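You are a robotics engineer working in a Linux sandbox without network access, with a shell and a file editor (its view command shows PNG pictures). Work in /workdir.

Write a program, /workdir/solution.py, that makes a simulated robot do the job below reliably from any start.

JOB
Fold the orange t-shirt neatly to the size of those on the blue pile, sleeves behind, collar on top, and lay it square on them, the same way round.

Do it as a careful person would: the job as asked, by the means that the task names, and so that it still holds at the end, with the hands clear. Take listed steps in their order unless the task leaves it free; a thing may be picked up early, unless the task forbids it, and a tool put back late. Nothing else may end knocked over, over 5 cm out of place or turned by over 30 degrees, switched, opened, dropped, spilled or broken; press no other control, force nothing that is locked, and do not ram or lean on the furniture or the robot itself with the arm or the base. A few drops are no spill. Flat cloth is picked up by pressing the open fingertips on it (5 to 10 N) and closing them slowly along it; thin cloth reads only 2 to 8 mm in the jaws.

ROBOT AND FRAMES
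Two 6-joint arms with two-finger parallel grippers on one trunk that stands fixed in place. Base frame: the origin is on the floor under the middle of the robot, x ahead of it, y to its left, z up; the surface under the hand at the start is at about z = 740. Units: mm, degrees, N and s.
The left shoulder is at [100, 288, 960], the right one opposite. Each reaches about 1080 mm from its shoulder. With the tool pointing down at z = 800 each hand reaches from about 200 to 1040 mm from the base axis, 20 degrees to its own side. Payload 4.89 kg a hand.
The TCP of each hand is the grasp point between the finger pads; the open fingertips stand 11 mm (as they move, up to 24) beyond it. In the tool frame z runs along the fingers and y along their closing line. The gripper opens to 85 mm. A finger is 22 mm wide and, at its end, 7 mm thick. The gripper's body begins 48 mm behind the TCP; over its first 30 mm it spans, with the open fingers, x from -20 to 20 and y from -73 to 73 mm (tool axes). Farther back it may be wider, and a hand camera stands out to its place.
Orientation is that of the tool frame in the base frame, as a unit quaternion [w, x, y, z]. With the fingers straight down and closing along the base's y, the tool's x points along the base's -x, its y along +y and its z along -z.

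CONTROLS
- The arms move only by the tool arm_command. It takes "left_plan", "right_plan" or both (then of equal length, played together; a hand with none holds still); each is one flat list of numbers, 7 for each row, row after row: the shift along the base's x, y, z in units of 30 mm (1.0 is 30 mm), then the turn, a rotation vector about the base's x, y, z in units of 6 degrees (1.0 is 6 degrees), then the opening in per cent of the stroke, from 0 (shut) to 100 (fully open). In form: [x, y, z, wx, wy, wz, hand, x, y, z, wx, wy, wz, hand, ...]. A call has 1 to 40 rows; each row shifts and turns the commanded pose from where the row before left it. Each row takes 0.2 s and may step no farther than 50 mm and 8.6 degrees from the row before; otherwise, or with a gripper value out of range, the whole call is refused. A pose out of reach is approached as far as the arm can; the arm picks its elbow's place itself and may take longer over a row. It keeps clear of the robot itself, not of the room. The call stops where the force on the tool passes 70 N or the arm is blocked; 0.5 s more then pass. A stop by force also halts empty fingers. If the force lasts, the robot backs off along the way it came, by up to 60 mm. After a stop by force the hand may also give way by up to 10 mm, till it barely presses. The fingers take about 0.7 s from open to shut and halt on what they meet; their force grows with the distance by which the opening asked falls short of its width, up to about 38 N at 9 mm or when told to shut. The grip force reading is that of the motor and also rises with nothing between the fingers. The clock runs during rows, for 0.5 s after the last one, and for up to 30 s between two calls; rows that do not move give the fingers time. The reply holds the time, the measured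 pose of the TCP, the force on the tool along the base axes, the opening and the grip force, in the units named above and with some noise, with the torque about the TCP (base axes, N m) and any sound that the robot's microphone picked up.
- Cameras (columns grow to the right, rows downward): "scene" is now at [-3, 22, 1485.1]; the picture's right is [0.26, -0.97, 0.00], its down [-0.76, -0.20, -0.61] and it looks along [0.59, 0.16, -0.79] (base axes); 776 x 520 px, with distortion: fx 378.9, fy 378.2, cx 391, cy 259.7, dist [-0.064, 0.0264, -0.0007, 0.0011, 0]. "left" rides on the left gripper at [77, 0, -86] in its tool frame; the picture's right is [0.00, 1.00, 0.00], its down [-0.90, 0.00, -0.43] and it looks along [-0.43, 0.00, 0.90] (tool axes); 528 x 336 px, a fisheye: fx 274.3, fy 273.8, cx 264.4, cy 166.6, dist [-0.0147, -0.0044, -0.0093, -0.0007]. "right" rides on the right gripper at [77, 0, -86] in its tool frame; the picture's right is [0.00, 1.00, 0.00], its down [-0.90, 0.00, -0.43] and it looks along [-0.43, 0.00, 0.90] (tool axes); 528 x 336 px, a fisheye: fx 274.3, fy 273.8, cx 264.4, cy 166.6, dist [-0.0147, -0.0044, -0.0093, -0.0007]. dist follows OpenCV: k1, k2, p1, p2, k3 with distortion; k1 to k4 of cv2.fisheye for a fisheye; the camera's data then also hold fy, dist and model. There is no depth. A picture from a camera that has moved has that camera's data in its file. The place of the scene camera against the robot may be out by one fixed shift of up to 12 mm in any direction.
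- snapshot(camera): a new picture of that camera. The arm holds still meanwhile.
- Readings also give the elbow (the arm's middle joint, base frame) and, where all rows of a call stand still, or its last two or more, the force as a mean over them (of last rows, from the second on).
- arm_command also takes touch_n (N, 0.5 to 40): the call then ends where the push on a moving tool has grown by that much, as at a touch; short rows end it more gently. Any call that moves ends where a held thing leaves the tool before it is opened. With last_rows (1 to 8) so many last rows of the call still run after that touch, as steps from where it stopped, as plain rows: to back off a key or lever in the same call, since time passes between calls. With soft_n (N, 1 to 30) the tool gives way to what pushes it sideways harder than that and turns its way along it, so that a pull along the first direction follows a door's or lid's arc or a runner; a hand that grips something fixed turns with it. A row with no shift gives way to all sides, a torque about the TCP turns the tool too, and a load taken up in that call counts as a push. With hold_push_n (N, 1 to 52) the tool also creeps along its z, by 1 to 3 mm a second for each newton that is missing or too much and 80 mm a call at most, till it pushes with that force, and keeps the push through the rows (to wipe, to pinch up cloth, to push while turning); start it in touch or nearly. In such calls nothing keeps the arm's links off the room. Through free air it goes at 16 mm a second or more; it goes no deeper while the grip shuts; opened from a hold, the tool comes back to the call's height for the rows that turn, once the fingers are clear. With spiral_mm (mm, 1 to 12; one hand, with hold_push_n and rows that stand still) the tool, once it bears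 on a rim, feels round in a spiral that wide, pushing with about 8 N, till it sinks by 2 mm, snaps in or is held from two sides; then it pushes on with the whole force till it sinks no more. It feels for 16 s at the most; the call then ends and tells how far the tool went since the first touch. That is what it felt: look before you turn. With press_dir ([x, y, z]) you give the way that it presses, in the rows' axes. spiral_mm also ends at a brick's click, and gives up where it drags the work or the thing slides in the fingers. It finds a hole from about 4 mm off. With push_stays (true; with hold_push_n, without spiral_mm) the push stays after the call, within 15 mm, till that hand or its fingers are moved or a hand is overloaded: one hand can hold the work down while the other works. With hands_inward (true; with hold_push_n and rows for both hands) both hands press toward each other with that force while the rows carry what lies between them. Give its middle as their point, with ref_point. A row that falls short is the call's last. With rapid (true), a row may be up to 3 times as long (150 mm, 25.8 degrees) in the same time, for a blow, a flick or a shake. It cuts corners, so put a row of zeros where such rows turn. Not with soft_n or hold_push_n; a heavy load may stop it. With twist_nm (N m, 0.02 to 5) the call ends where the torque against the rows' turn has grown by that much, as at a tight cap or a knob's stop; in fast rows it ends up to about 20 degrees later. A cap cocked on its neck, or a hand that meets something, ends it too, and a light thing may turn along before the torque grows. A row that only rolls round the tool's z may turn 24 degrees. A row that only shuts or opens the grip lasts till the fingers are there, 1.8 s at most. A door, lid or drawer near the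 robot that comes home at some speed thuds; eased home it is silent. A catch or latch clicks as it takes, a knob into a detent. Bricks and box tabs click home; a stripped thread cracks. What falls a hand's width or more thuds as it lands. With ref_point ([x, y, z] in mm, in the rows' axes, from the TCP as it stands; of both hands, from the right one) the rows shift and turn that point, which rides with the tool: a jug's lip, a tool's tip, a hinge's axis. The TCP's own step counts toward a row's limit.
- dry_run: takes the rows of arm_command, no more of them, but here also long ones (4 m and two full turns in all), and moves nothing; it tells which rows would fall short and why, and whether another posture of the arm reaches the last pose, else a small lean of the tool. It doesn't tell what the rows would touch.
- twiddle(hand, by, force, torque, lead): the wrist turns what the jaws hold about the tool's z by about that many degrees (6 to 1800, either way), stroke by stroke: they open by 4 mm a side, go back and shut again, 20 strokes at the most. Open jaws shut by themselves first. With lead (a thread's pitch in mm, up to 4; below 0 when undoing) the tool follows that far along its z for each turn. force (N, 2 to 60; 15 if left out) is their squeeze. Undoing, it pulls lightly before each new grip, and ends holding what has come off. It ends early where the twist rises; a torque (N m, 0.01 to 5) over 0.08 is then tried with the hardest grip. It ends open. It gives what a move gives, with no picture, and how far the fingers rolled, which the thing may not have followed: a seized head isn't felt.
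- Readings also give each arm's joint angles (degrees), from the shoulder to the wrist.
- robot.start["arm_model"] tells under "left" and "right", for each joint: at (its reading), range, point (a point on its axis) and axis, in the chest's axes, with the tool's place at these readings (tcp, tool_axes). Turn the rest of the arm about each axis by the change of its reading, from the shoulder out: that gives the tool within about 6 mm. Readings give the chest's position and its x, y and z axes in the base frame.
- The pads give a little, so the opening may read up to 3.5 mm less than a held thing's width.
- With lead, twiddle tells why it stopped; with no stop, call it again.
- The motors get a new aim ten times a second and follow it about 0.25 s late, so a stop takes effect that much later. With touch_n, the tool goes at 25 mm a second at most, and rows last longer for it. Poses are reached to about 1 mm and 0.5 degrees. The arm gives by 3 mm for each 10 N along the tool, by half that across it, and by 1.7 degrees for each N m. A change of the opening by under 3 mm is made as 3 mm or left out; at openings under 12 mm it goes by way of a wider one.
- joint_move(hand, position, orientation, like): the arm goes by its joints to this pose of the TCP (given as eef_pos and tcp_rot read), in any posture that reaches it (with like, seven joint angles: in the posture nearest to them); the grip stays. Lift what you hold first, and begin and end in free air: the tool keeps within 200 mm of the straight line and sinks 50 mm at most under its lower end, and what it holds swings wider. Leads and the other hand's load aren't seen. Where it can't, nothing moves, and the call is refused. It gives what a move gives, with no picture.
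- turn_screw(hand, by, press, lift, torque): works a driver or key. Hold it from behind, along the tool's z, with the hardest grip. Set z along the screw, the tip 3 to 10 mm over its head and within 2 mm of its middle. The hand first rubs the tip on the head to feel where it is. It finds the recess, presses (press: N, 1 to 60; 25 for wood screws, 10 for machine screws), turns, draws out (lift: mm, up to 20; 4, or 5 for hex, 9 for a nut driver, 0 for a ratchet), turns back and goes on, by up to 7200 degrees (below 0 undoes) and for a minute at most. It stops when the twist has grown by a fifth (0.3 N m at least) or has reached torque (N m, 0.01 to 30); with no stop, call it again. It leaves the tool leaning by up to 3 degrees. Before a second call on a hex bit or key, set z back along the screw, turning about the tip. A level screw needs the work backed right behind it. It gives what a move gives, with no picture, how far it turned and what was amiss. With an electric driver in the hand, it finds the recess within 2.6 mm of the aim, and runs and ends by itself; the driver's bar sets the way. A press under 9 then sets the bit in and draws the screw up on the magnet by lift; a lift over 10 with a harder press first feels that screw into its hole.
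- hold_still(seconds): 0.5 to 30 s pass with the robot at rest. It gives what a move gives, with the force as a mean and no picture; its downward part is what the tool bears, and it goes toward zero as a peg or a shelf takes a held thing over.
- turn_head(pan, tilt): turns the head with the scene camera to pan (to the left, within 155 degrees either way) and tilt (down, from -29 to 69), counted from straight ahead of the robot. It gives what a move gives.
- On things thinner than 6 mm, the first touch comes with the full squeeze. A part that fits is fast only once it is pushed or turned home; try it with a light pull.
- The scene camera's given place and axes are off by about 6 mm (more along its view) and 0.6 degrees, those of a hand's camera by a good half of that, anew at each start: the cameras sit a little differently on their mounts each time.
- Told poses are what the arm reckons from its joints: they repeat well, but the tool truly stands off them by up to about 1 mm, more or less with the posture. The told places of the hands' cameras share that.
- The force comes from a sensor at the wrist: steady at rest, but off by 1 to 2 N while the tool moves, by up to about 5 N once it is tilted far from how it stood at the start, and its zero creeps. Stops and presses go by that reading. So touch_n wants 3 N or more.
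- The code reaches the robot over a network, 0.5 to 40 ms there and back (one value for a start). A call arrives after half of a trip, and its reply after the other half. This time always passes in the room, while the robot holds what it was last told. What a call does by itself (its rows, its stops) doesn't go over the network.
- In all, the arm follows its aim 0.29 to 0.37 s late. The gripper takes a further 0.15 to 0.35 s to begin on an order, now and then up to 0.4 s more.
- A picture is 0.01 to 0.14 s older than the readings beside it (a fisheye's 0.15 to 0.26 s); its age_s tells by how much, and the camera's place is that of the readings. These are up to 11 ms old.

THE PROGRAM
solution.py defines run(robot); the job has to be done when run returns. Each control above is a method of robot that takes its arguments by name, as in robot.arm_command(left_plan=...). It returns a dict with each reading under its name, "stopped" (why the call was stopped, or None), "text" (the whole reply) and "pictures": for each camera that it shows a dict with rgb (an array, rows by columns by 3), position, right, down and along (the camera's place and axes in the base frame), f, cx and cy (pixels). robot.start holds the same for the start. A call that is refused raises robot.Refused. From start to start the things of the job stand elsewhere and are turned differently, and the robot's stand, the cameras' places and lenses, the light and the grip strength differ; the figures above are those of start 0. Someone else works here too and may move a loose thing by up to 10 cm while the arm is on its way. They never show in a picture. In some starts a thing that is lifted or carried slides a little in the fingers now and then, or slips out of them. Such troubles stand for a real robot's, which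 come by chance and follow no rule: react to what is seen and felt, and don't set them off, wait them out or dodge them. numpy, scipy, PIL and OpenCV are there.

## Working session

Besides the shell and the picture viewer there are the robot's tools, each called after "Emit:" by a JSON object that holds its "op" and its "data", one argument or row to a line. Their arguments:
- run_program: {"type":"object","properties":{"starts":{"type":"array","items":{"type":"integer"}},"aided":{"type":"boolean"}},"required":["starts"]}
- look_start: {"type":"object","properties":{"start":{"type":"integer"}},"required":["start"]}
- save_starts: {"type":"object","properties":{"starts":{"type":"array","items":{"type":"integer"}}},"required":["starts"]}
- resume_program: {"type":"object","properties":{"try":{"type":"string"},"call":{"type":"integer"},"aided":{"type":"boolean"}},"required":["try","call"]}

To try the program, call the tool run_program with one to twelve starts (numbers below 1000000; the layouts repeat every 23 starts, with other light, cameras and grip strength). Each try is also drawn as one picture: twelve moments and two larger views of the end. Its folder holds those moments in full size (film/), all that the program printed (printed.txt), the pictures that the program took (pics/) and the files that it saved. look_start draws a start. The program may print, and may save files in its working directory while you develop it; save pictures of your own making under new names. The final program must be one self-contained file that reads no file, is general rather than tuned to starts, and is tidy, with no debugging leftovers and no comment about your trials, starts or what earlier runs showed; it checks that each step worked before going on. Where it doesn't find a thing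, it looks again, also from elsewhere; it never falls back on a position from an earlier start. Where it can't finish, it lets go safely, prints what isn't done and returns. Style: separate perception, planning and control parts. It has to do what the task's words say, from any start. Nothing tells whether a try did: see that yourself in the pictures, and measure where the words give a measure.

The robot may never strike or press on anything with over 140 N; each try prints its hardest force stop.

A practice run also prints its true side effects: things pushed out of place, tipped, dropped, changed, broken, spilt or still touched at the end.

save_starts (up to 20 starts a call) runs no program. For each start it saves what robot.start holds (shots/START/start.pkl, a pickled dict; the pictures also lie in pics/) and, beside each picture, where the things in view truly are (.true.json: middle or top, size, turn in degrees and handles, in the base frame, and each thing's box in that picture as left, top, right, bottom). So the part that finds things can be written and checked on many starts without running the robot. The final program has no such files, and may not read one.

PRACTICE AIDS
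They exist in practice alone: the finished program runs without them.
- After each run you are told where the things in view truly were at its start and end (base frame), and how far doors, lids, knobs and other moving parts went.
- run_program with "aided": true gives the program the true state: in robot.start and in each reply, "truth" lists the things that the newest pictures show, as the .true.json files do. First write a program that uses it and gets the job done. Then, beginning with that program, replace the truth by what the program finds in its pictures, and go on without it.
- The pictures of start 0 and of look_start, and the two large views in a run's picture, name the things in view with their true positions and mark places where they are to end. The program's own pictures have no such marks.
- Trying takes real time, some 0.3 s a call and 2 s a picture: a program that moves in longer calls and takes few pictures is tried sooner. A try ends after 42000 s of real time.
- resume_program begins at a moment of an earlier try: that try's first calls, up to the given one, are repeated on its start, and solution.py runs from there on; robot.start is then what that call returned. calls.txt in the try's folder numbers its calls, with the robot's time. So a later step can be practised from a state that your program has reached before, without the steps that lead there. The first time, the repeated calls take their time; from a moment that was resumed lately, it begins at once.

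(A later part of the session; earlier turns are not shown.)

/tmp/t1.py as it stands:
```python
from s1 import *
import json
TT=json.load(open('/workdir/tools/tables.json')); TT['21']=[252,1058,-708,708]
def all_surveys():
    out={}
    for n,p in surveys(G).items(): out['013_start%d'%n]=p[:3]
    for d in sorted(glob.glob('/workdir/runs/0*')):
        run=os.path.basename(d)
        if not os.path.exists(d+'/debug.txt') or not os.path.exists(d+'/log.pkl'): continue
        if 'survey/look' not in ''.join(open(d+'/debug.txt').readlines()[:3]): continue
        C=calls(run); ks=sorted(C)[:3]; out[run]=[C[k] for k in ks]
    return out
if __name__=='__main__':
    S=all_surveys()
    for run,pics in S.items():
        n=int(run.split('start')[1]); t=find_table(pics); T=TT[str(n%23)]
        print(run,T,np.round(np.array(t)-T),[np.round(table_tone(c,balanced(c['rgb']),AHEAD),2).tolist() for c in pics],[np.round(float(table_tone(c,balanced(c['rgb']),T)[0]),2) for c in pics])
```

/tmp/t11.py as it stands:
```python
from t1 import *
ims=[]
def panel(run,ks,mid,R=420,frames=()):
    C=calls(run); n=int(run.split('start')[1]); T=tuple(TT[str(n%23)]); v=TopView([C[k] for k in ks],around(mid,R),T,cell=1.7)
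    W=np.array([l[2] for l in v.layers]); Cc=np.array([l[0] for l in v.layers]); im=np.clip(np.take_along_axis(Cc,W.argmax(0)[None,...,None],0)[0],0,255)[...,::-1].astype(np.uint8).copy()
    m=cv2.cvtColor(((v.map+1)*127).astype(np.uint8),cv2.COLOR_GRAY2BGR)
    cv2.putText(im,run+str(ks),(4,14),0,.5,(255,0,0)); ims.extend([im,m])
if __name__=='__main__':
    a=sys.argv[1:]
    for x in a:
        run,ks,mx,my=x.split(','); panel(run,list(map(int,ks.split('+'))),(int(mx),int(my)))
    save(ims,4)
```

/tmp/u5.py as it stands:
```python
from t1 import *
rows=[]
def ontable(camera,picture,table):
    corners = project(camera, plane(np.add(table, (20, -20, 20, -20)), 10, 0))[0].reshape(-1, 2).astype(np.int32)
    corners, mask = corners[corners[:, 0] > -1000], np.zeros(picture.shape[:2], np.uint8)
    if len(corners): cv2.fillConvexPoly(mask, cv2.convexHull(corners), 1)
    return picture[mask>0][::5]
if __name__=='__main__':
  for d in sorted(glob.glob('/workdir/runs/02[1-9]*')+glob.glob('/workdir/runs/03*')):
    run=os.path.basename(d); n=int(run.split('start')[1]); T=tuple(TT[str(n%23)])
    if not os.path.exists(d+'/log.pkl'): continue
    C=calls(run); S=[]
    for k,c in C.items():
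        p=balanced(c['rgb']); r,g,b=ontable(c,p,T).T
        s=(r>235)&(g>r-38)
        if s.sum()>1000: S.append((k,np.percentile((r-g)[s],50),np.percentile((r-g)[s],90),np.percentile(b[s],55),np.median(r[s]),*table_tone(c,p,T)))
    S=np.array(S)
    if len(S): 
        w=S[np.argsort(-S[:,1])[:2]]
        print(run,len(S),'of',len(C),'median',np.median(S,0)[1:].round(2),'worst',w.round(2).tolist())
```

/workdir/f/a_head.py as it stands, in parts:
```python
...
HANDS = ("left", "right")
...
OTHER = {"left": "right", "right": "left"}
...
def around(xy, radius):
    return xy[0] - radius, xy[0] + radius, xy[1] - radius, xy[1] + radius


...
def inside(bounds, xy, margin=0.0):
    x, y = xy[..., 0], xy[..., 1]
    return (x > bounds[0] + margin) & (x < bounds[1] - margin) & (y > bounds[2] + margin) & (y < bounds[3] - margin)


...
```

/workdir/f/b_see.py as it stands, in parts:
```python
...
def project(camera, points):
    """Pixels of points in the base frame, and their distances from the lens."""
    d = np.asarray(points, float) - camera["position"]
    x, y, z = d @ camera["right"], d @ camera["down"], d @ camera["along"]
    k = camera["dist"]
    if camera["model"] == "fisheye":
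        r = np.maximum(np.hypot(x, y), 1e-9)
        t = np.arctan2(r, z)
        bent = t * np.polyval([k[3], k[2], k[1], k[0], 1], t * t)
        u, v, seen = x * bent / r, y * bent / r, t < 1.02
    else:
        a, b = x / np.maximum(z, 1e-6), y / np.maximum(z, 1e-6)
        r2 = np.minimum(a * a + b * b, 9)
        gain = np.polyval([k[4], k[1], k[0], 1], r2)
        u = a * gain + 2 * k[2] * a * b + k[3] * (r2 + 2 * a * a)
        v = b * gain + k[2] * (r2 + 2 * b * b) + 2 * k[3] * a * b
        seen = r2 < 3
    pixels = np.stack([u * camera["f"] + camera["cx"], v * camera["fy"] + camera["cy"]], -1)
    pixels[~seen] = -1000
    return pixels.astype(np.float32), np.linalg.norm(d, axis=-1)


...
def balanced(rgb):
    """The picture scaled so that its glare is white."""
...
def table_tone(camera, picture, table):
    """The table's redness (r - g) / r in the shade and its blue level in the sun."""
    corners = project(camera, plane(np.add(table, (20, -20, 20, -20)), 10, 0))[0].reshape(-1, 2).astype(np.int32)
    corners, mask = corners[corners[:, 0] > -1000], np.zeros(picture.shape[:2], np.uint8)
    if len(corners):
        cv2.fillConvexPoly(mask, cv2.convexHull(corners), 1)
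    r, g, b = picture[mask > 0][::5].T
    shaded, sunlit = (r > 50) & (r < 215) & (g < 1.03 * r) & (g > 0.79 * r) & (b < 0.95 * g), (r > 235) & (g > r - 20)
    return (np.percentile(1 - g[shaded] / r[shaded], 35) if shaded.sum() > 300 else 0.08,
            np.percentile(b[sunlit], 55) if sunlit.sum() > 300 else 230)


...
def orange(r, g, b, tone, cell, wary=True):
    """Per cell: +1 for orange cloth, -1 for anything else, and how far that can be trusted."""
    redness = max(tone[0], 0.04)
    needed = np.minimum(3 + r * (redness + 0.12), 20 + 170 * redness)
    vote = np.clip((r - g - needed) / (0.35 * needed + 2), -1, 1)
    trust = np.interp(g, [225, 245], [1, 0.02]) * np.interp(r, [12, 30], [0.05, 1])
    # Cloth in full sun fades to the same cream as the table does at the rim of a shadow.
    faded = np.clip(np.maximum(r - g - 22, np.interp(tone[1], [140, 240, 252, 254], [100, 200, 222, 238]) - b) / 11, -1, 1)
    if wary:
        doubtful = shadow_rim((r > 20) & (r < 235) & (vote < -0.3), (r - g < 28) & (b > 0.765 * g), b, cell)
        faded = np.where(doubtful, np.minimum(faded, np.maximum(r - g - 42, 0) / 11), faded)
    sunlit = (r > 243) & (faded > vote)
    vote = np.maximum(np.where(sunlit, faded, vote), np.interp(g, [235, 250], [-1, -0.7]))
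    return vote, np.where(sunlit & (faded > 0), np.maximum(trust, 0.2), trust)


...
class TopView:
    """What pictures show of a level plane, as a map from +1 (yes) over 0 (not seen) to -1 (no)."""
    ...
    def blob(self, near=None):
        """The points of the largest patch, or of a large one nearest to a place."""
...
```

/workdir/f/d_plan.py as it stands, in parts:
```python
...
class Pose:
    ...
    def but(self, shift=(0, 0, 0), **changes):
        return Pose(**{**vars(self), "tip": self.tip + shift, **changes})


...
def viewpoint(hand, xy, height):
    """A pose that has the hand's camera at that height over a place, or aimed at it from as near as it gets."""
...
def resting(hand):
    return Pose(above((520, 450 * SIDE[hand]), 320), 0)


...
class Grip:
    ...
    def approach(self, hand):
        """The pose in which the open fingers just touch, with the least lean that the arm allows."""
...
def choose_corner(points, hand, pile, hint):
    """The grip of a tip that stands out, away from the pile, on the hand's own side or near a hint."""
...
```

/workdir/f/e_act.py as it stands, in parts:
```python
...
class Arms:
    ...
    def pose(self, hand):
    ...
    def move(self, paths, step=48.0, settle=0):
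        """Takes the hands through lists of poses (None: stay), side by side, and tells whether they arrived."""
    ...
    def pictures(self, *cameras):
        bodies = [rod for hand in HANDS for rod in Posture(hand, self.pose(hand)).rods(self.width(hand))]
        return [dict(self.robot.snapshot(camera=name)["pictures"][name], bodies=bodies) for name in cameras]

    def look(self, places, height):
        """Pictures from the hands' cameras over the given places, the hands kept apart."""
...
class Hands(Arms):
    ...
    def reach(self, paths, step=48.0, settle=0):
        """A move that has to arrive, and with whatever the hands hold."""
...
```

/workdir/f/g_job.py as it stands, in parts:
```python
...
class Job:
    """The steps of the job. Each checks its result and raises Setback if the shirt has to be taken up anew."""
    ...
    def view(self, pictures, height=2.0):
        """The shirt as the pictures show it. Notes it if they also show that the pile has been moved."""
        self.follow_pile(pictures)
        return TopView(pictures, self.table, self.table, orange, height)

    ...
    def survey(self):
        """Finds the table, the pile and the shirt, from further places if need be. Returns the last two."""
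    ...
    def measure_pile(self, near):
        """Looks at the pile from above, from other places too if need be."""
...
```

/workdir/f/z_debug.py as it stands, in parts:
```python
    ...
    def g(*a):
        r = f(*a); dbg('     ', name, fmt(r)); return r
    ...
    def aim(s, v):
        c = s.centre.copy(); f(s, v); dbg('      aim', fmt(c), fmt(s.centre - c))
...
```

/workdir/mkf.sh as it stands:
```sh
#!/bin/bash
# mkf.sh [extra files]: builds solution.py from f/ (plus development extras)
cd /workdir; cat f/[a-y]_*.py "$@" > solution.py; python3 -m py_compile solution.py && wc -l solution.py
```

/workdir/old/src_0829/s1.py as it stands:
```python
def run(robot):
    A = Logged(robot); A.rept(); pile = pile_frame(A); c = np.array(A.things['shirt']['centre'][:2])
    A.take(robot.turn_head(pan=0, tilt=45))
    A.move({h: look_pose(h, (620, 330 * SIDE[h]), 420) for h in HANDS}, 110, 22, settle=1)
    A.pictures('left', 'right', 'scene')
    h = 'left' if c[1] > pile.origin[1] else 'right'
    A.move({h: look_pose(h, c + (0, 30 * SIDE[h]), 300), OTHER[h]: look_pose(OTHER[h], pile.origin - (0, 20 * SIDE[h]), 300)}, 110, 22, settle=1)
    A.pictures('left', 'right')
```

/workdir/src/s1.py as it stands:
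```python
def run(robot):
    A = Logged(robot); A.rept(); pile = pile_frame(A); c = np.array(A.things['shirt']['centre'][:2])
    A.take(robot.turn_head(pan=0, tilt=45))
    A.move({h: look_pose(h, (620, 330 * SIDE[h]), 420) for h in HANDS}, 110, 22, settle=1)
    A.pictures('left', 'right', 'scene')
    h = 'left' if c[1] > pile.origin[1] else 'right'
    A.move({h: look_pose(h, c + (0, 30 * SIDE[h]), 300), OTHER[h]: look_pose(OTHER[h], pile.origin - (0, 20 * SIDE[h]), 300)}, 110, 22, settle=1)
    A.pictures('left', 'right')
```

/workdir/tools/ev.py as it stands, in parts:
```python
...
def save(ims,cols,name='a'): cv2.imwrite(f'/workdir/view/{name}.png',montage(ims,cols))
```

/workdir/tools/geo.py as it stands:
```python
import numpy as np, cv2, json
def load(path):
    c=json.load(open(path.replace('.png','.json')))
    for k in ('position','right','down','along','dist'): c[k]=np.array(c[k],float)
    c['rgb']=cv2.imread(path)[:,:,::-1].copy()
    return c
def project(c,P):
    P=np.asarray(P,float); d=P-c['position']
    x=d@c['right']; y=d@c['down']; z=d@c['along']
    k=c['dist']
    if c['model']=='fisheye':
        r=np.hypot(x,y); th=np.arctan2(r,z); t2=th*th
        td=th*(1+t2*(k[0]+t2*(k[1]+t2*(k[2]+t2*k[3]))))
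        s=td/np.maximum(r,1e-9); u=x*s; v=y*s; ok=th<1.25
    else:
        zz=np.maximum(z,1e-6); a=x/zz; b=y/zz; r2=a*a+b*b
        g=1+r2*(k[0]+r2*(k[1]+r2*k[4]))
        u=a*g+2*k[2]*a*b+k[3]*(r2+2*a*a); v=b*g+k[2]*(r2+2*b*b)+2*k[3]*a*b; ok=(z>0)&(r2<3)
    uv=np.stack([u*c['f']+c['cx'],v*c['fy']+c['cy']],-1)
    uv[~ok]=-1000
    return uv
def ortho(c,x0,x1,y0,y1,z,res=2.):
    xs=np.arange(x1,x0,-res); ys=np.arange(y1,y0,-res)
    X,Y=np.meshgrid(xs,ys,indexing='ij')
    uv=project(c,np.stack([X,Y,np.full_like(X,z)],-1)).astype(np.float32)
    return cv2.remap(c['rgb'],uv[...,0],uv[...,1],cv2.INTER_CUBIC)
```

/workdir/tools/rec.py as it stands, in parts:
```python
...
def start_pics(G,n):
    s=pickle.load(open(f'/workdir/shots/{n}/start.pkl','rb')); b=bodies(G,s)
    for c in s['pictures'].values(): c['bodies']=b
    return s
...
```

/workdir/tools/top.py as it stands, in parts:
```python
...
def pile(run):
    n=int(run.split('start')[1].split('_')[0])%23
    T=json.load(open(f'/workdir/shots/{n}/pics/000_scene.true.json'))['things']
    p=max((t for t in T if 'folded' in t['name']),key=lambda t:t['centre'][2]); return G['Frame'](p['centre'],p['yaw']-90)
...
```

View /workdir/view/a.png

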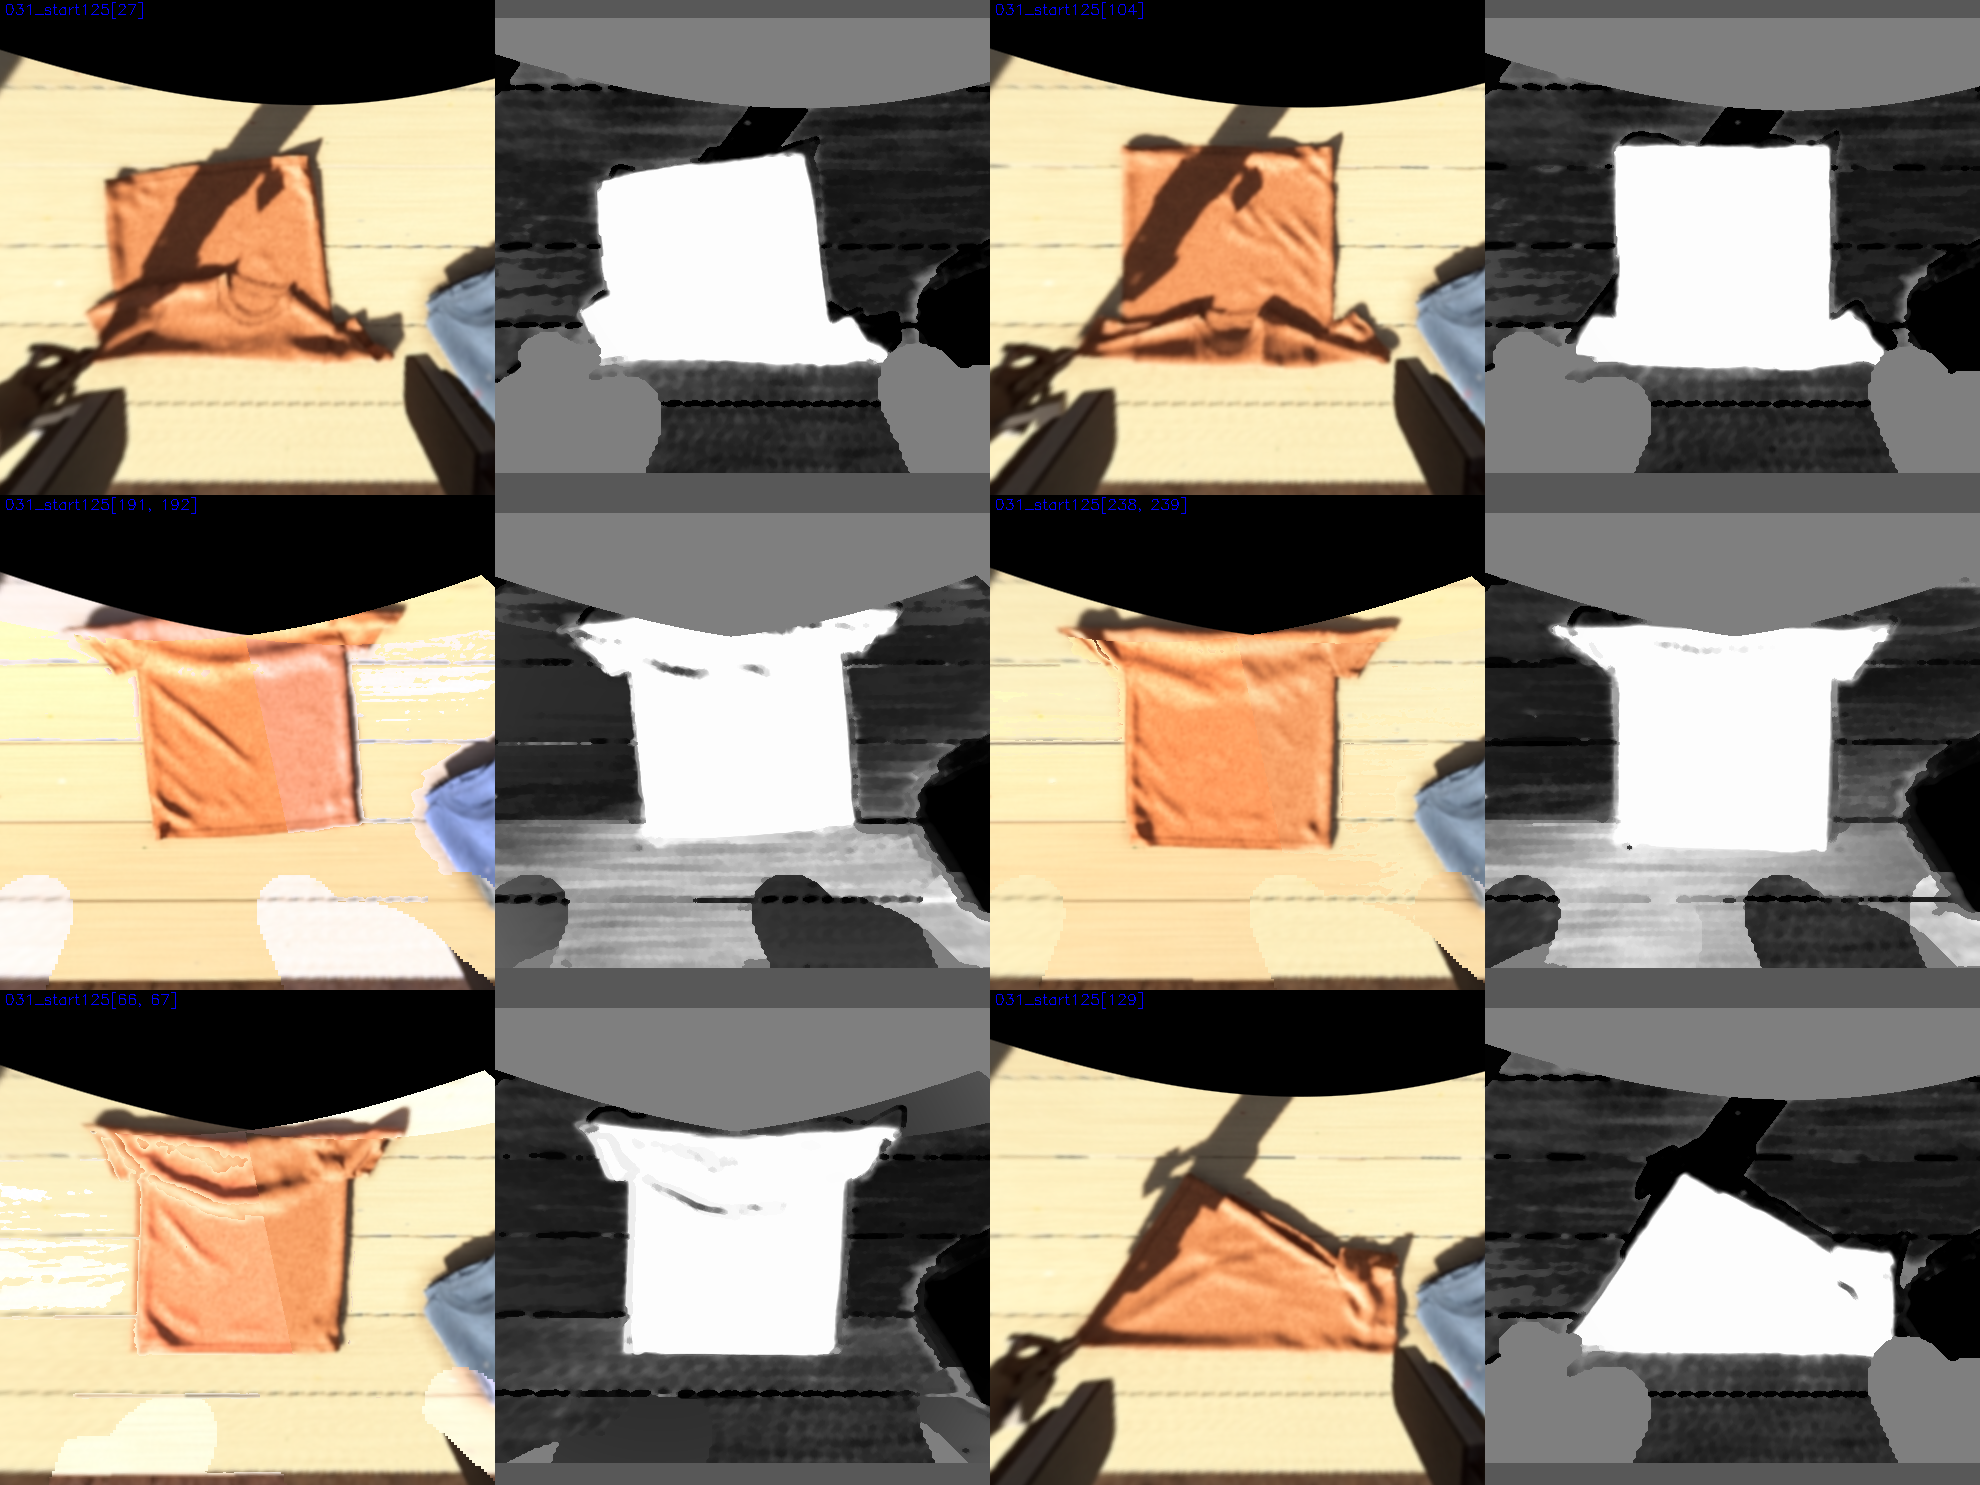

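Emit:
{"op": "save_starts", "data": {
  "starts": [1000,1001,1002,1003,1004,1005,1006,1007,1008,1009,1010,1011,1012,1013,1014,1015,1016,1017,1018,1019]
}}

```text
shots/1000: start.pkl, pics/000_scene.true.json, pics/000_right.true.json, pics/000_left.true.json
shots/1001: start.pkl, pics/000_scene.true.json, pics/000_right.true.json, pics/000_left.true.json
shots/1002: start.pkl, pics/000_scene.true.json, pics/000_right.true.json, pics/000_left.true.json
shots/1003: start.pkl, pics/000_scene.true.json, pics/000_right.true.json, pics/000_left.true.json
shots/1004: start.pkl, pics/000_scene.true.json, pics/000_right.true.json, pics/000_left.true.json
shots/1005: start.pkl, pics/000_scene.true.json, pics/000_right.true.json, pics/000_left.true.json
shots/1006: start.pkl, pics/000_scene.true.json, pics/000_right.true.json, pics/000_left.true.json
shots/1007: start.pkl, pics/000_scene.true.json, pics/000_right.true.json, pics/000_left.true.json
shots/1008: start.pkl, pics/000_scene.true.json, pics/000_right.true.json, pics/000_left.true.json
shots/1009: start.pkl, pics/000_scene.true.json, pics/000_right.true.json, pics/000_left.true.json
shots/1010: start.pkl, pics/000_scene.true.json, pics/000_right.true.json, pics/000_left.true.json
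shots/1011: start.pkl, pics/000_scene.true.json, pics/000_right.true.json, pics/000_left.true.json
shots/1012: start.pkl, pics/000_scene.true.json, pics/000_right.true.json, pics/000_left.true.json
shots/1013: start.pkl, pics/000_scene.true.json, pics/000_right.true.json, pics/000_left.true.json
shots/1014: start.pkl, pics/000_scene.true.json, pics/000_right.true.json, pics/000_left.true.json
shots/1015: start.pkl, pics/000_scene.true.json, pics/000_right.true.json, pics/000_left.true.json
shots/1016: start.pkl, pics/000_scene.true.json, pics/000_right.true.json, pics/000_left.true.json
shots/1017: start.pkl, pics/000_scene.true.json, pics/000_right.true.json, pics/000_left.true.json
shots/1018: start.pkl, pics/000_scene.true.json, pics/000_right.true.json, pics/000_left.true.json
shots/1019: start.pkl, pics/000_scene.true.json, pics/000_right.true.json, pics/000_left.true.json
```

Emit:
{"op": "save_starts", "data": {
  "starts": [1020,1021,1022,1023,1024,1025,1026,1027,1028,1029,1030,1031,1032,1033,1034,1035,1036,1037,1038,1039]
}}

```text
shots/1020: start.pkl, pics/000_scene.true.json, pics/000_right.true.json, pics/000_left.true.json
shots/1021: start.pkl, pics/000_scene.true.json, pics/000_right.true.json, pics/000_left.true.json
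shots/1022: start.pkl, pics/000_scene.true.json, pics/000_right.true.json, pics/000_left.true.json
shots/1023: start.pkl, pics/000_scene.true.json, pics/000_right.true.json, pics/000_left.true.json
shots/1024: start.pkl, pics/000_scene.true.json, pics/000_right.true.json, pics/000_left.true.json
shots/1025: start.pkl, pics/000_scene.true.json, pics/000_right.true.json, pics/000_left.true.json
shots/1026: start.pkl, pics/000_scene.true.json, pics/000_right.true.json, pics/000_left.true.json
shots/1027: start.pkl, pics/000_scene.true.json, pics/000_right.true.json, pics/000_left.true.json
shots/1028: start.pkl, pics/000_scene.true.json, pics/000_right.true.json, pics/000_left.true.json
shots/1029: start.pkl, pics/000_scene.true.json, pics/000_right.true.json, pics/000_left.true.json
shots/1030: start.pkl, pics/000_scene.true.json, pics/000_right.true.json, pics/000_left.true.json
shots/1031: start.pkl, pics/000_scene.true.json, pics/000_right.true.json, pics/000_left.true.json
shots/1032: start.pkl, pics/000_scene.true.json, pics/000_right.true.json, pics/000_left.true.json
shots/1033: start.pkl, pics/000_scene.true.json, pics/000_right.true.json, pics/000_left.true.json
shots/1034: start.pkl, pics/000_scene.true.json, pics/000_right.true.json, pics/000_left.true.json
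shots/1035: start.pkl, pics/000_scene.true.json, pics/000_right.true.json, pics/000_left.true.json
shots/1036: start.pkl, pics/000_scene.true.json, pics/000_right.true.json, pics/000_left.true.json
shots/1037: start.pkl, pics/000_scene.true.json, pics/000_right.true.json, pics/000_left.true.json
shots/1038: start.pkl, pics/000_scene.true.json, pics/000_right.true.json, pics/000_left.true.json
shots/1039: start.pkl, pics/000_scene.true.json, pics/000_right.true.json, pics/000_left.true.json
```

```bash
cd /workdir; ls shots | tr '\n' ' '; ls shots/0/pics; python3 -c "
import json; print(json.dumps(json.load(open('shots/0/pics/000_left.true.json')))[:1500])"; grep -n "def start_pics" -A12 tools/rec.py
```

```text
0 1 10 1000 1001 1002 1003 1004 1005 1006 1007 1008 1009 1010 1011 1012 1013 1014 1015 1016 1017 1018 1019 1020 1021 1022 1023 1024 1025 1026 1027 1028 1029 1030 1031 1032 1033 1034 1035 1036 1037 1038 1039 11 12 13 14 15 16 17 18 19 2 20 21 22 23 24 3 4 5 6 7 8 9 000_left.json
000_left.png
000_left.true.json
000_right.json
000_right.png
000_right.true.json
000_scene.json
000_scene.png
000_scene.true.json
{"time_s": 0.0, "things": [{"name": "orange t-shirt", "centre": [522.0, 150.0, 770.0], "corners": [[627.0, 93.0, 746.0], [541.0, 248.0, 749.0], [449.0, 261.0, 755.0], [492.0, 48.0, 753.0]], "top_z": 828.0, "own_corners": [[450.0, 184.0, 742.0], [506.0, 124.0, 745.0], [494.0, 68.0, 741.0], [485.0, 248.0, 741.0]], "lies_open": 0.18, "neck": [615.0, 107.0, 749.0], "box": [46, 27, 169, 152]}, {"name": "folded t-shirt", "centre": [503.0, -134.0, 771.0], "size": [215.0, 244.0, 21.0], "yaw": -64.0, "tilt": 0, "foot_top_z": [761.0, 781.0], "box": [-27, 16, 66, 164]}, {"name": "folded t-shirt", "centre": [505.0, -141.0, 750.0], "size": [215.0, 244.0, 21.0], "yaw": -66.0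, "tilt": 0, "foot_top_z": [738.0, 762.0], "box": [-7, 18, 69, 157]}]}
22:def start_pics(G,n):
23-    s=pickle.load(open(f'/workdir/shots/{n}/start.pkl','rb')); b=bodies(G,s)
24-    for c in s['pictures'].values(): c['bodies']=b
25-    return s
26-def draw(v,shapes=(),pts=(),label='',layer=None):
27-    m=v.map
28-    im=np.dstack([128-100*np.abs(m)+200*np.clip(-m,0,1)*.3,128-100*np.abs(m)+100*np.clip(m,0,1),128-100*np.abs(m)+220*np.clip(m,0,1)]).astype(np.uint8)
29-    if layer is not None: im=v.layers[layer][0][:,:,::-1].clip(0,255).astype(np.uint8).copy()
30-    for p in shapes:
31-        for q in p: cv2.circle(im,tuple(((q-v.corner)/v.cell).round().astype(int)[::-1].tolist()),1,(0,255,0),-1)
32-    for q in pts: cv2.circle(im,tuple(((np.array(q[:2])-v.corner)/v.cell).round().astype(int)[::-1].tolist()),3,(255,255,255),-1)
33-    im=im[::-1,::-1].copy(); cv2.putText(im,label,(4,12),0,.42,(0,255,255)); return im
```

```bash
cd /tmp; cat > u6.py <<'E'
from t1 import *
from u5 import ontable
def allpics():
    P=[]
    for d in sorted(glob.glob('/workdir/shots/*'),key=lambda d:int(os.path.basename(d))):
        n=int(os.path.basename(d)); s=start_pics(G,n)
        for cam in ('left','right','scene'): P.append(('shot%d'%n,cam,tuple(TT[str(n%23)]),s['pictures'][cam]))
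    return P
if __name__=='__main__':
    R=[]
    for name,cam,T,c in allpics():
        p=balanced(c['rgb']); r,g,b=ontable(c,p,T).T; s=(r>225)&(g>r-45)&(b>0.7*g)
        if s.sum()>300: R.append((np.median((r-g)[s]),name,cam,np.round([np.percentile((r-g)[s],90),np.median(r[s]),np.median(g[s]),np.median(b[s]),s.mean(),*table_tone(c,p,T)],2),c))
    R.sort(key=lambda r:-r[0])
    for r in R[:24]: print('%.1f'%r[0],*r[1:4])
    ims=[]
    for r in R[:12]:
        im=cv2.resize(r[4]['rgb'][...,::-1],(528,336)); cv2.putText(im,r[1]+r[2],(4,14),0,.5,(255,0,0)); ims.append(im)
    save(ims,3)
E
python3 u6.py
```

```text
21.9 shot1026 scene [ 24.26 249.43 227.48 178.58   0.58   0.09 185.61]
18.8 shot16 right [ 27.5  254.95 236.3  183.15   0.09   0.08 187.05]
13.0 shot1029 right [ 18.47 253.63 240.36 189.7    0.41   0.09 191.14]
13.0 shot1015 left [ 17.89 253.91 240.96 189.49   0.7    0.12 190.88]
11.5 shot1029 scene [ 19.38 254.88 243.22 187.29   0.58   0.12 188.42]
11.0 shot2 scene [ 14.62 253.49 242.64 201.54   0.64   0.08 202.52]
10.6 shot11 scene [ 14.76 254.13 243.56 200.06   0.53   0.1  201.15]
9.9 shot1025 scene [ 10.98 247.24 237.26 196.15   0.59   0.03 198.09]
9.6 shot1028 right [ 20.03 250.   240.47 198.15   0.19   0.1  201.4 ]
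9.3 shot1023 scene [ 13.02 254.69 245.5  194.08   0.6    0.07 195.21]
9.0 shot1015 scene [ 14.62 254.7  245.53 191.66   0.58   0.12 193.  ]
8.9 shot1017 scene [ 12.79 254.56 245.69 202.43   0.67   0.05 203.35]
8.6 shot7 scene [ 13.57 255.65 247.07 202.32   0.85   0.06 203.64]
8.5 shot1004 scene [ 11.7  254.66 246.34 216.22   0.42   0.02 217.55]
8.1 shot1005 scene [ 16.89 258.76 250.62 218.21   0.54   0.13 220.08]
7.4 shot1025 right [  9.91 249.69 242.67 205.55   0.42   0.03 207.41]
6.6 shot1017 right [ 18.88 254.63 247.88 234.55   0.53   0.09 236.34]
6.3 shot10 left [ 10.22 254.07 247.55 243.73   0.66   0.08 244.6 ]
6.1 shot21 scene [ 11.97 254.8  248.87 201.76   0.83   0.06 202.87]
6.0 shot1009 right [ 17.1  254.87 248.94 248.17   0.68   0.1  249.24]
5.8 shot1028 scene [ 11.12 253.79 248.09 203.71   0.4    0.08 204.59]
5.7 shot8 scene [ 15.14 252.97 247.56 208.78   0.62   0.08 210.89]
5.1 shot8 left [ 18.1  253.25 248.93 238.66   0.46   0.09 241.98]
4.7 shot16 scene [ 10.2  254.83 250.06 217.09   0.35   0.08 217.82]
```

View /workdir/view/a.png

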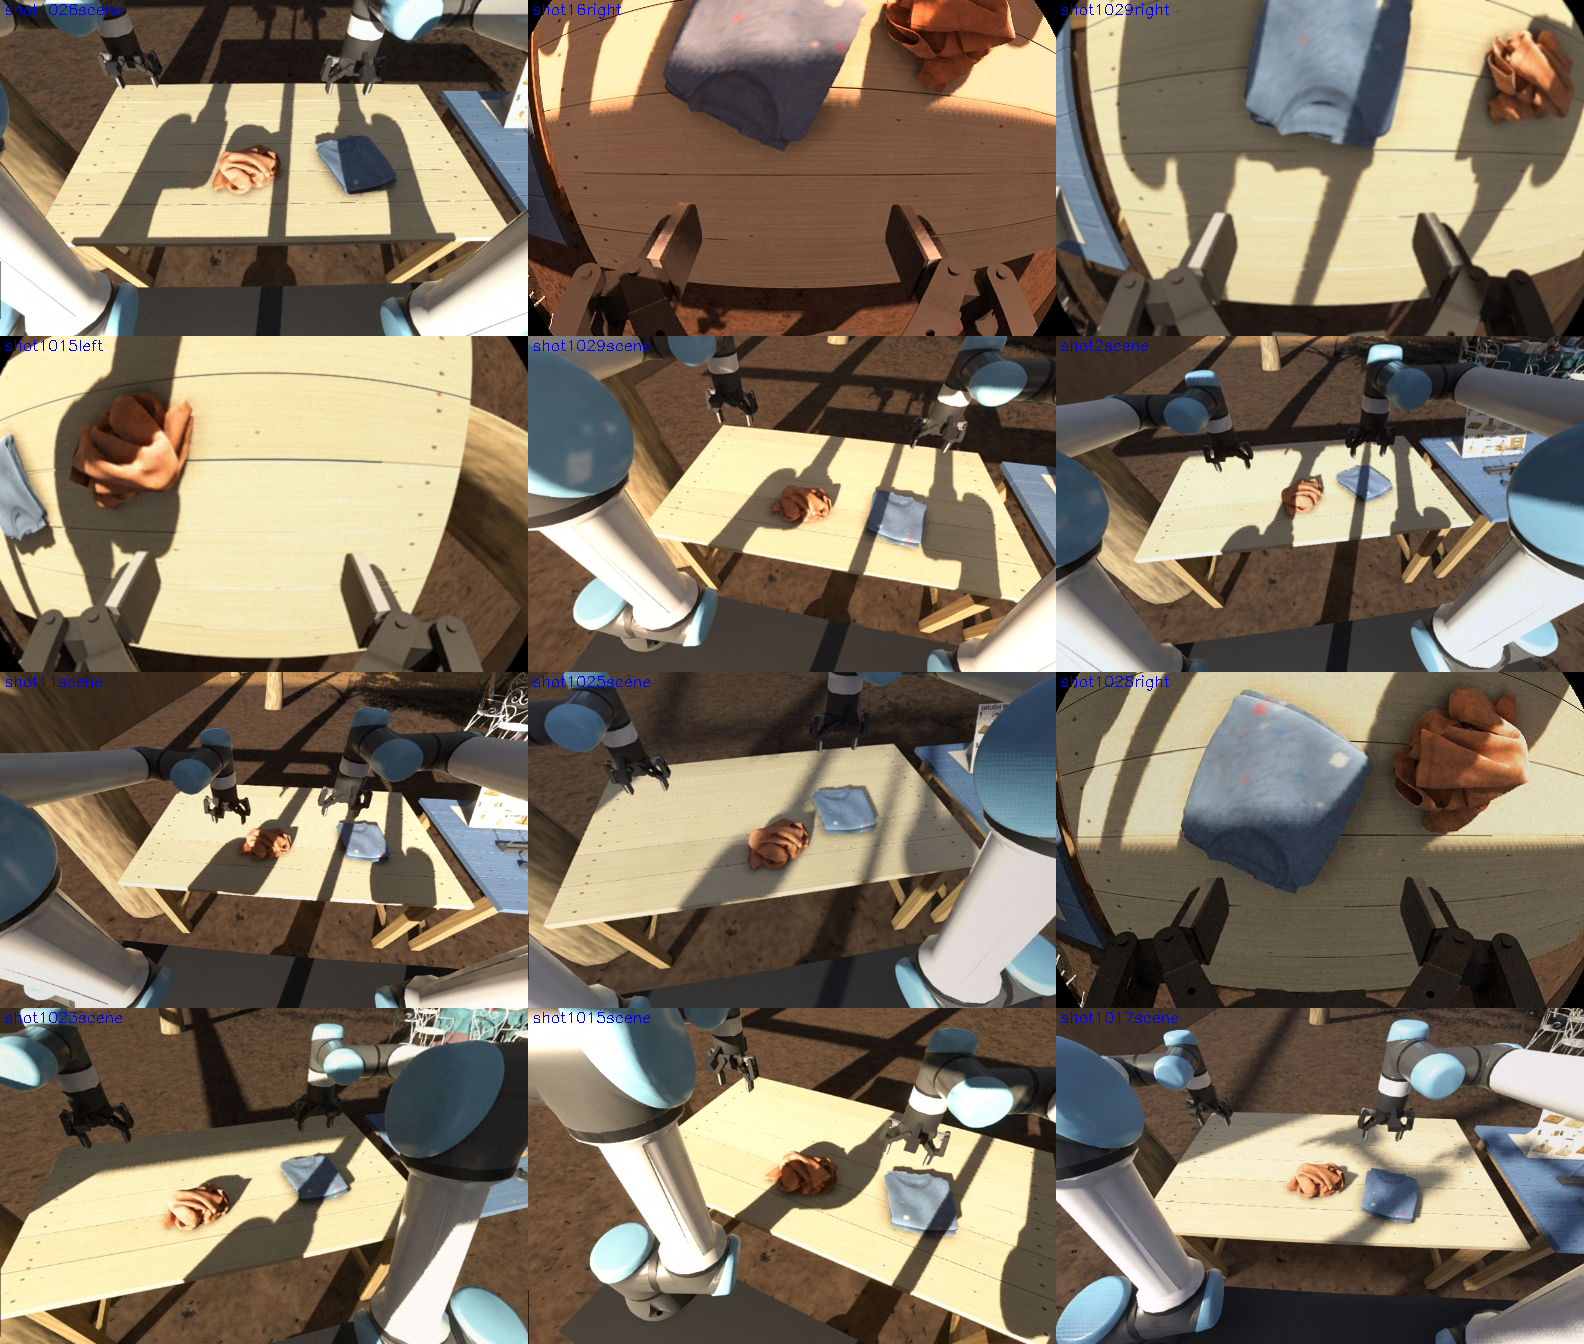

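```bash
cd /tmp; cat > u7.py <<'E'
from u6 import *
def score(N,name,cam,T,c):
    n=int(name[4:]); th=json.load(open(f'/workdir/shots/{n}/pics/000_scene.true.json'))['things']; sh=[t for t in th if 'orange' in t['name']][0]
    v=N['TopView']([c],T,T,cell=4); seen=(v.layers[0][2]>1e-5)&inside(T,v.xy,25)
    ctr=np.array(sh['centre'][:2]); ray=(ctr-c['position'][:2]); top=ctr+ray*70/(c['position'][2]-810)
    far=(np.linalg.norm(v.xy-ctr,axis=-1)>160)&(np.linalg.norm(v.xy-top,axis=-1)>160)&seen
    core=(np.linalg.norm(v.xy-(ctr+top)/2,axis=-1)<60)&seen
    vote=v.layers[0][1]
    return ((vote[far]>0).mean() if far.sum()>300 else 0, (vote[far]>-0.5).mean() if far.sum()>300 else 0, (vote[core]<0).mean() if core.sum()>200 else 0),v
if __name__=='__main__':
    R=[]
    for name,cam,T,c in allpics():
        s,v=score(G,name,cam,T,c); R.append((s,name,cam,c,v,T))
    R.sort(key=lambda r:-r[0][1]); ims=[]
    for s,name,cam,c,v,T in R[:14]: print(name,cam,np.round(s,3),np.round(table_tone(c,balanced(c['rgb']),T),2))
    for s,name,cam,c,v,T in R[:8]:
        im=cv2.resize(c['rgb'][...,::-1],(528,336)); cv2.putText(im,name+cam,(4,14),0,.5,(255,0,0)); m=cv2.cvtColor(((v.map[::-1,::-1]+1)*127).astype(np.uint8),cv2.COLOR_GRAY2BGR)
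        ims.append(np.hstack([im,cv2.resize(m,(440,336))]))
    save(ims,2); R.sort(key=lambda r:-r[0][2]); print([(r[1],r[2],round(r[0][2],2)) for r in R[:12]])
E
python3 u7.py; ls /workdir/runs | grep -E "start16$"
```

```text
shot16 right [0.83 0.89 0.  ] [  0.08 187.05]
shot1026 scene [0.14 0.57 0.  ] [  0.09 185.61]
shot1009 left [0.04 0.14 0.02] [  0.05 254.65]
shot1011 left [0.02 0.13 0.  ] [  0.04 254.39]
shot1029 scene [0.   0.13 0.01] [  0.12 188.42]
shot1032 left [0.01 0.12 0.  ] [  0.05 254.28]
shot15 scene [0.   0.12 0.  ] [  0.07 247.18]
shot1029 right [0.   0.11 0.  ] [  0.09 191.14]
shot1002 scene [0.   0.11 0.  ] [  0.06 254.3 ]
shot1015 left [0.   0.1  0.03] [  0.12 190.88]
shot9 right [0.   0.09 0.  ] [  0.05 253.88]
shot1002 left [0.   0.09 0.  ] [  0.05 254.63]
shot9 left [0.01 0.08 0.03] [  0.12 251.23]
shot1001 left [0.01 0.08 0.  ] [  0.07 254.45]
[('shot22', 'left', np.float64(0.41)), ('shot1', 'left', np.float64(0.37)), ('shot1024', 'left', np.float64(0.36)), ('shot19', 'left', np.float64(0.31)), ('shot22', 'scene', np.float64(0.31)), ('shot1023', 'left', np.float64(0.2)), ('shot4', 'scene', np.float64(0.13)), ('shot1026', 'left', np.float64(0.13)), ('shot19', 'scene', np.float64(0.11)), ('shot1026', 'right', np.float64(0.1)), ('shot2', 'right', np.float64(0.09)), ('shot1024', 'right', np.float64(0.08))]
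```

View /workdir/view/a.png

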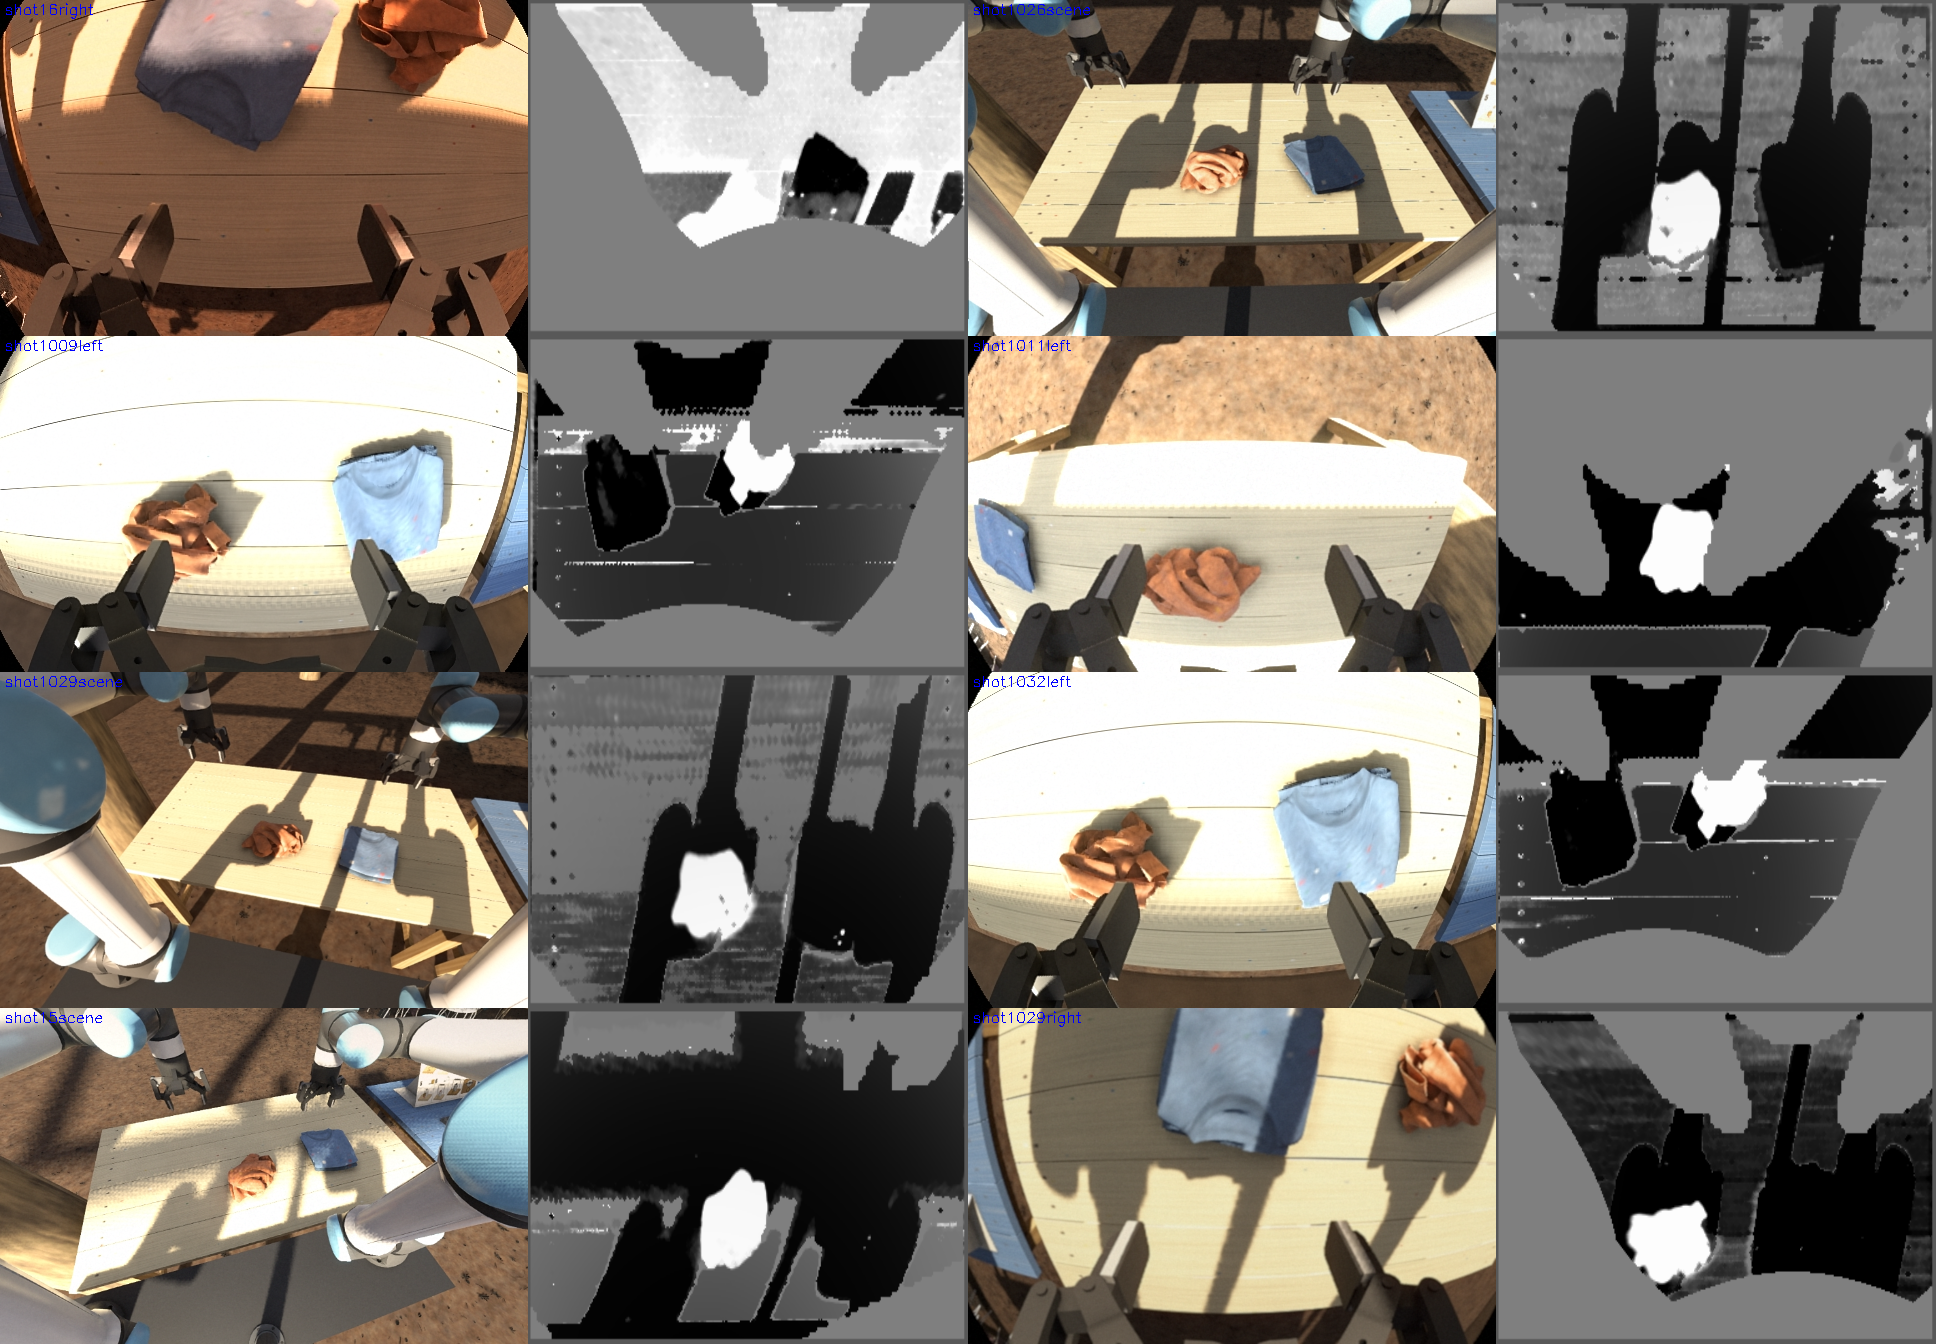

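```bash
cd /workdir; cp -r f old/f_0730; python3 - <<'E'
def sub(p,a,b,n=1):
    s=open(p).read(); assert s.count(a)==n,(p,a,s.count(a)); open(p,'w').write(s.replace(a,b))
sub('f/b_see.py','''    shaded, sunlit = (r > 50) & (r < 215) & (g < 1.03 * r) & (g > 0.79 * r) & (b < 0.95 * g), (r > 235) & (g > r - 20)
''','''    shaded = (r > 50) & (r < 230) & (g < 1.03 * r) & (g > 0.79 * r) & (b < 0.95 * g)
    sunlit = (r > 230) & (g > r - 40) & (b > 0.73 * g)
''')
sub('f/b_see.py','''    redness = max(tone[0], 0.04)
    needed = np.minimum(3 + r * (redness + 0.12), 20 + 170 * redness)
''','''    redness, cream = max(tone[0], 0.04), np.interp(tone[1], [165, 200, 240], [58, 42, 22])
    needed = np.minimum(3 + r * (redness + 0.12), max(20 + 170 * redness, cream))
''')
sub('f/b_see.py',"np.maximum(r - g - 22, np.interp","np.maximum(r - g - cream, np.interp")
E
cat > /tmp/z_look.py <<'E'


def look_only(s):
    h = s.hands
    pile, shirt = s.survey(); s.measure_pile(pile)
    for hand in HANDS:
        h.move({OTHER[hand]: resting(OTHER[hand])}, 110)
        for xy, height in ((shirt.mean(0), 420), (s.pile.origin, 330), ((shirt.mean(0) + s.pile.origin) / 2, 330)):
            h.look({hand: xy}, height)
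    lead, other = s.layout.lead, s.layout.other
    h.move({other: resting(other), lead: viewpoint(lead, shirt.mean(0), 420)}, 110, 1)
    grip = choose_corner(s.view(h.pictures(lead), 6).blob(shirt.mean(0)), lead, s.pile, None)
    h.reach({lead: grip.approach(lead).but((0, 0, 90))}, 110, 1)
    grip.aim(TopView(h.pictures(lead), around(grip.centre, 140), s.table, cell=1.5))
    h.move({lead: h.pose(lead).but((0, 0, 120))}, 110)
    raise Cut
def attempt(s):
    try: look_only(s)
    except Setback as e: print('Setback', e); raise Cut
Job.attempt = attempt
E
./mkf.sh f/z_debug.py /tmp/z_look.py; cd /tmp; python3 u7.py; python3 t11.py 031_start125,27,600,-290 031_start125,104,600,-290 031_start125,191+192,600,-290 031_start125,238+239,600,-290 031_start123,9,700,-100 031_start133,9,700,0
```

```text
1399 solution.py
shot16 right [0.82 0.83 0.  ] [  0.08 184.78]
shot1009 left [0.04 0.14 0.02] [  0.05 254.64]
shot1011 left [0.02 0.13 0.  ] [  0.04 254.28]
shot1032 left [0.01 0.12 0.  ] [  0.05 254.26]
shot1002 scene [0.   0.11 0.  ] [  0.06 254.27]
shot1002 left [0.   0.09 0.  ] [  0.05 254.61]
shot9 right [0.   0.09 0.  ] [  0.05 253.76]
shot15 scene [0.   0.08 0.  ] [  0.07 240.14]
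shot9 left [0.01 0.08 0.04] [  0.12 250.28]
shot1001 left [0.01 0.08 0.  ] [  0.07 254.42]
shot1032 right [0.02 0.07 0.07] [  0.06 254.01]
shot13 left [0.   0.07 0.  ] [  0.05 253.54]
shot20 left [0.02 0.07 0.  ] [  0.06 254.12]
shot17 left [0.   0.07 0.  ] [  0.05 253.9 ]
[('shot22', 'left', np.float64(0.41)), ('shot1', 'left', np.float64(0.37)), ('shot1024', 'left', np.float64(0.36)), ('shot19', 'left', np.float64(0.32)), ('shot22', 'scene', np.float64(0.31)), ('shot1023', 'scene', np.float64(0.26)), ('shot1026', 'scene', np.float64(0.21)), ('shot1023', 'left', np.float64(0.2)), ('shot4', 'scene', np.float64(0.15)), ('shot1026', 'left', np.float64(0.13)), ('shot19', 'scene', np.float64(0.11)), ('shot1015', 'left', np.float64(0.11))]
```

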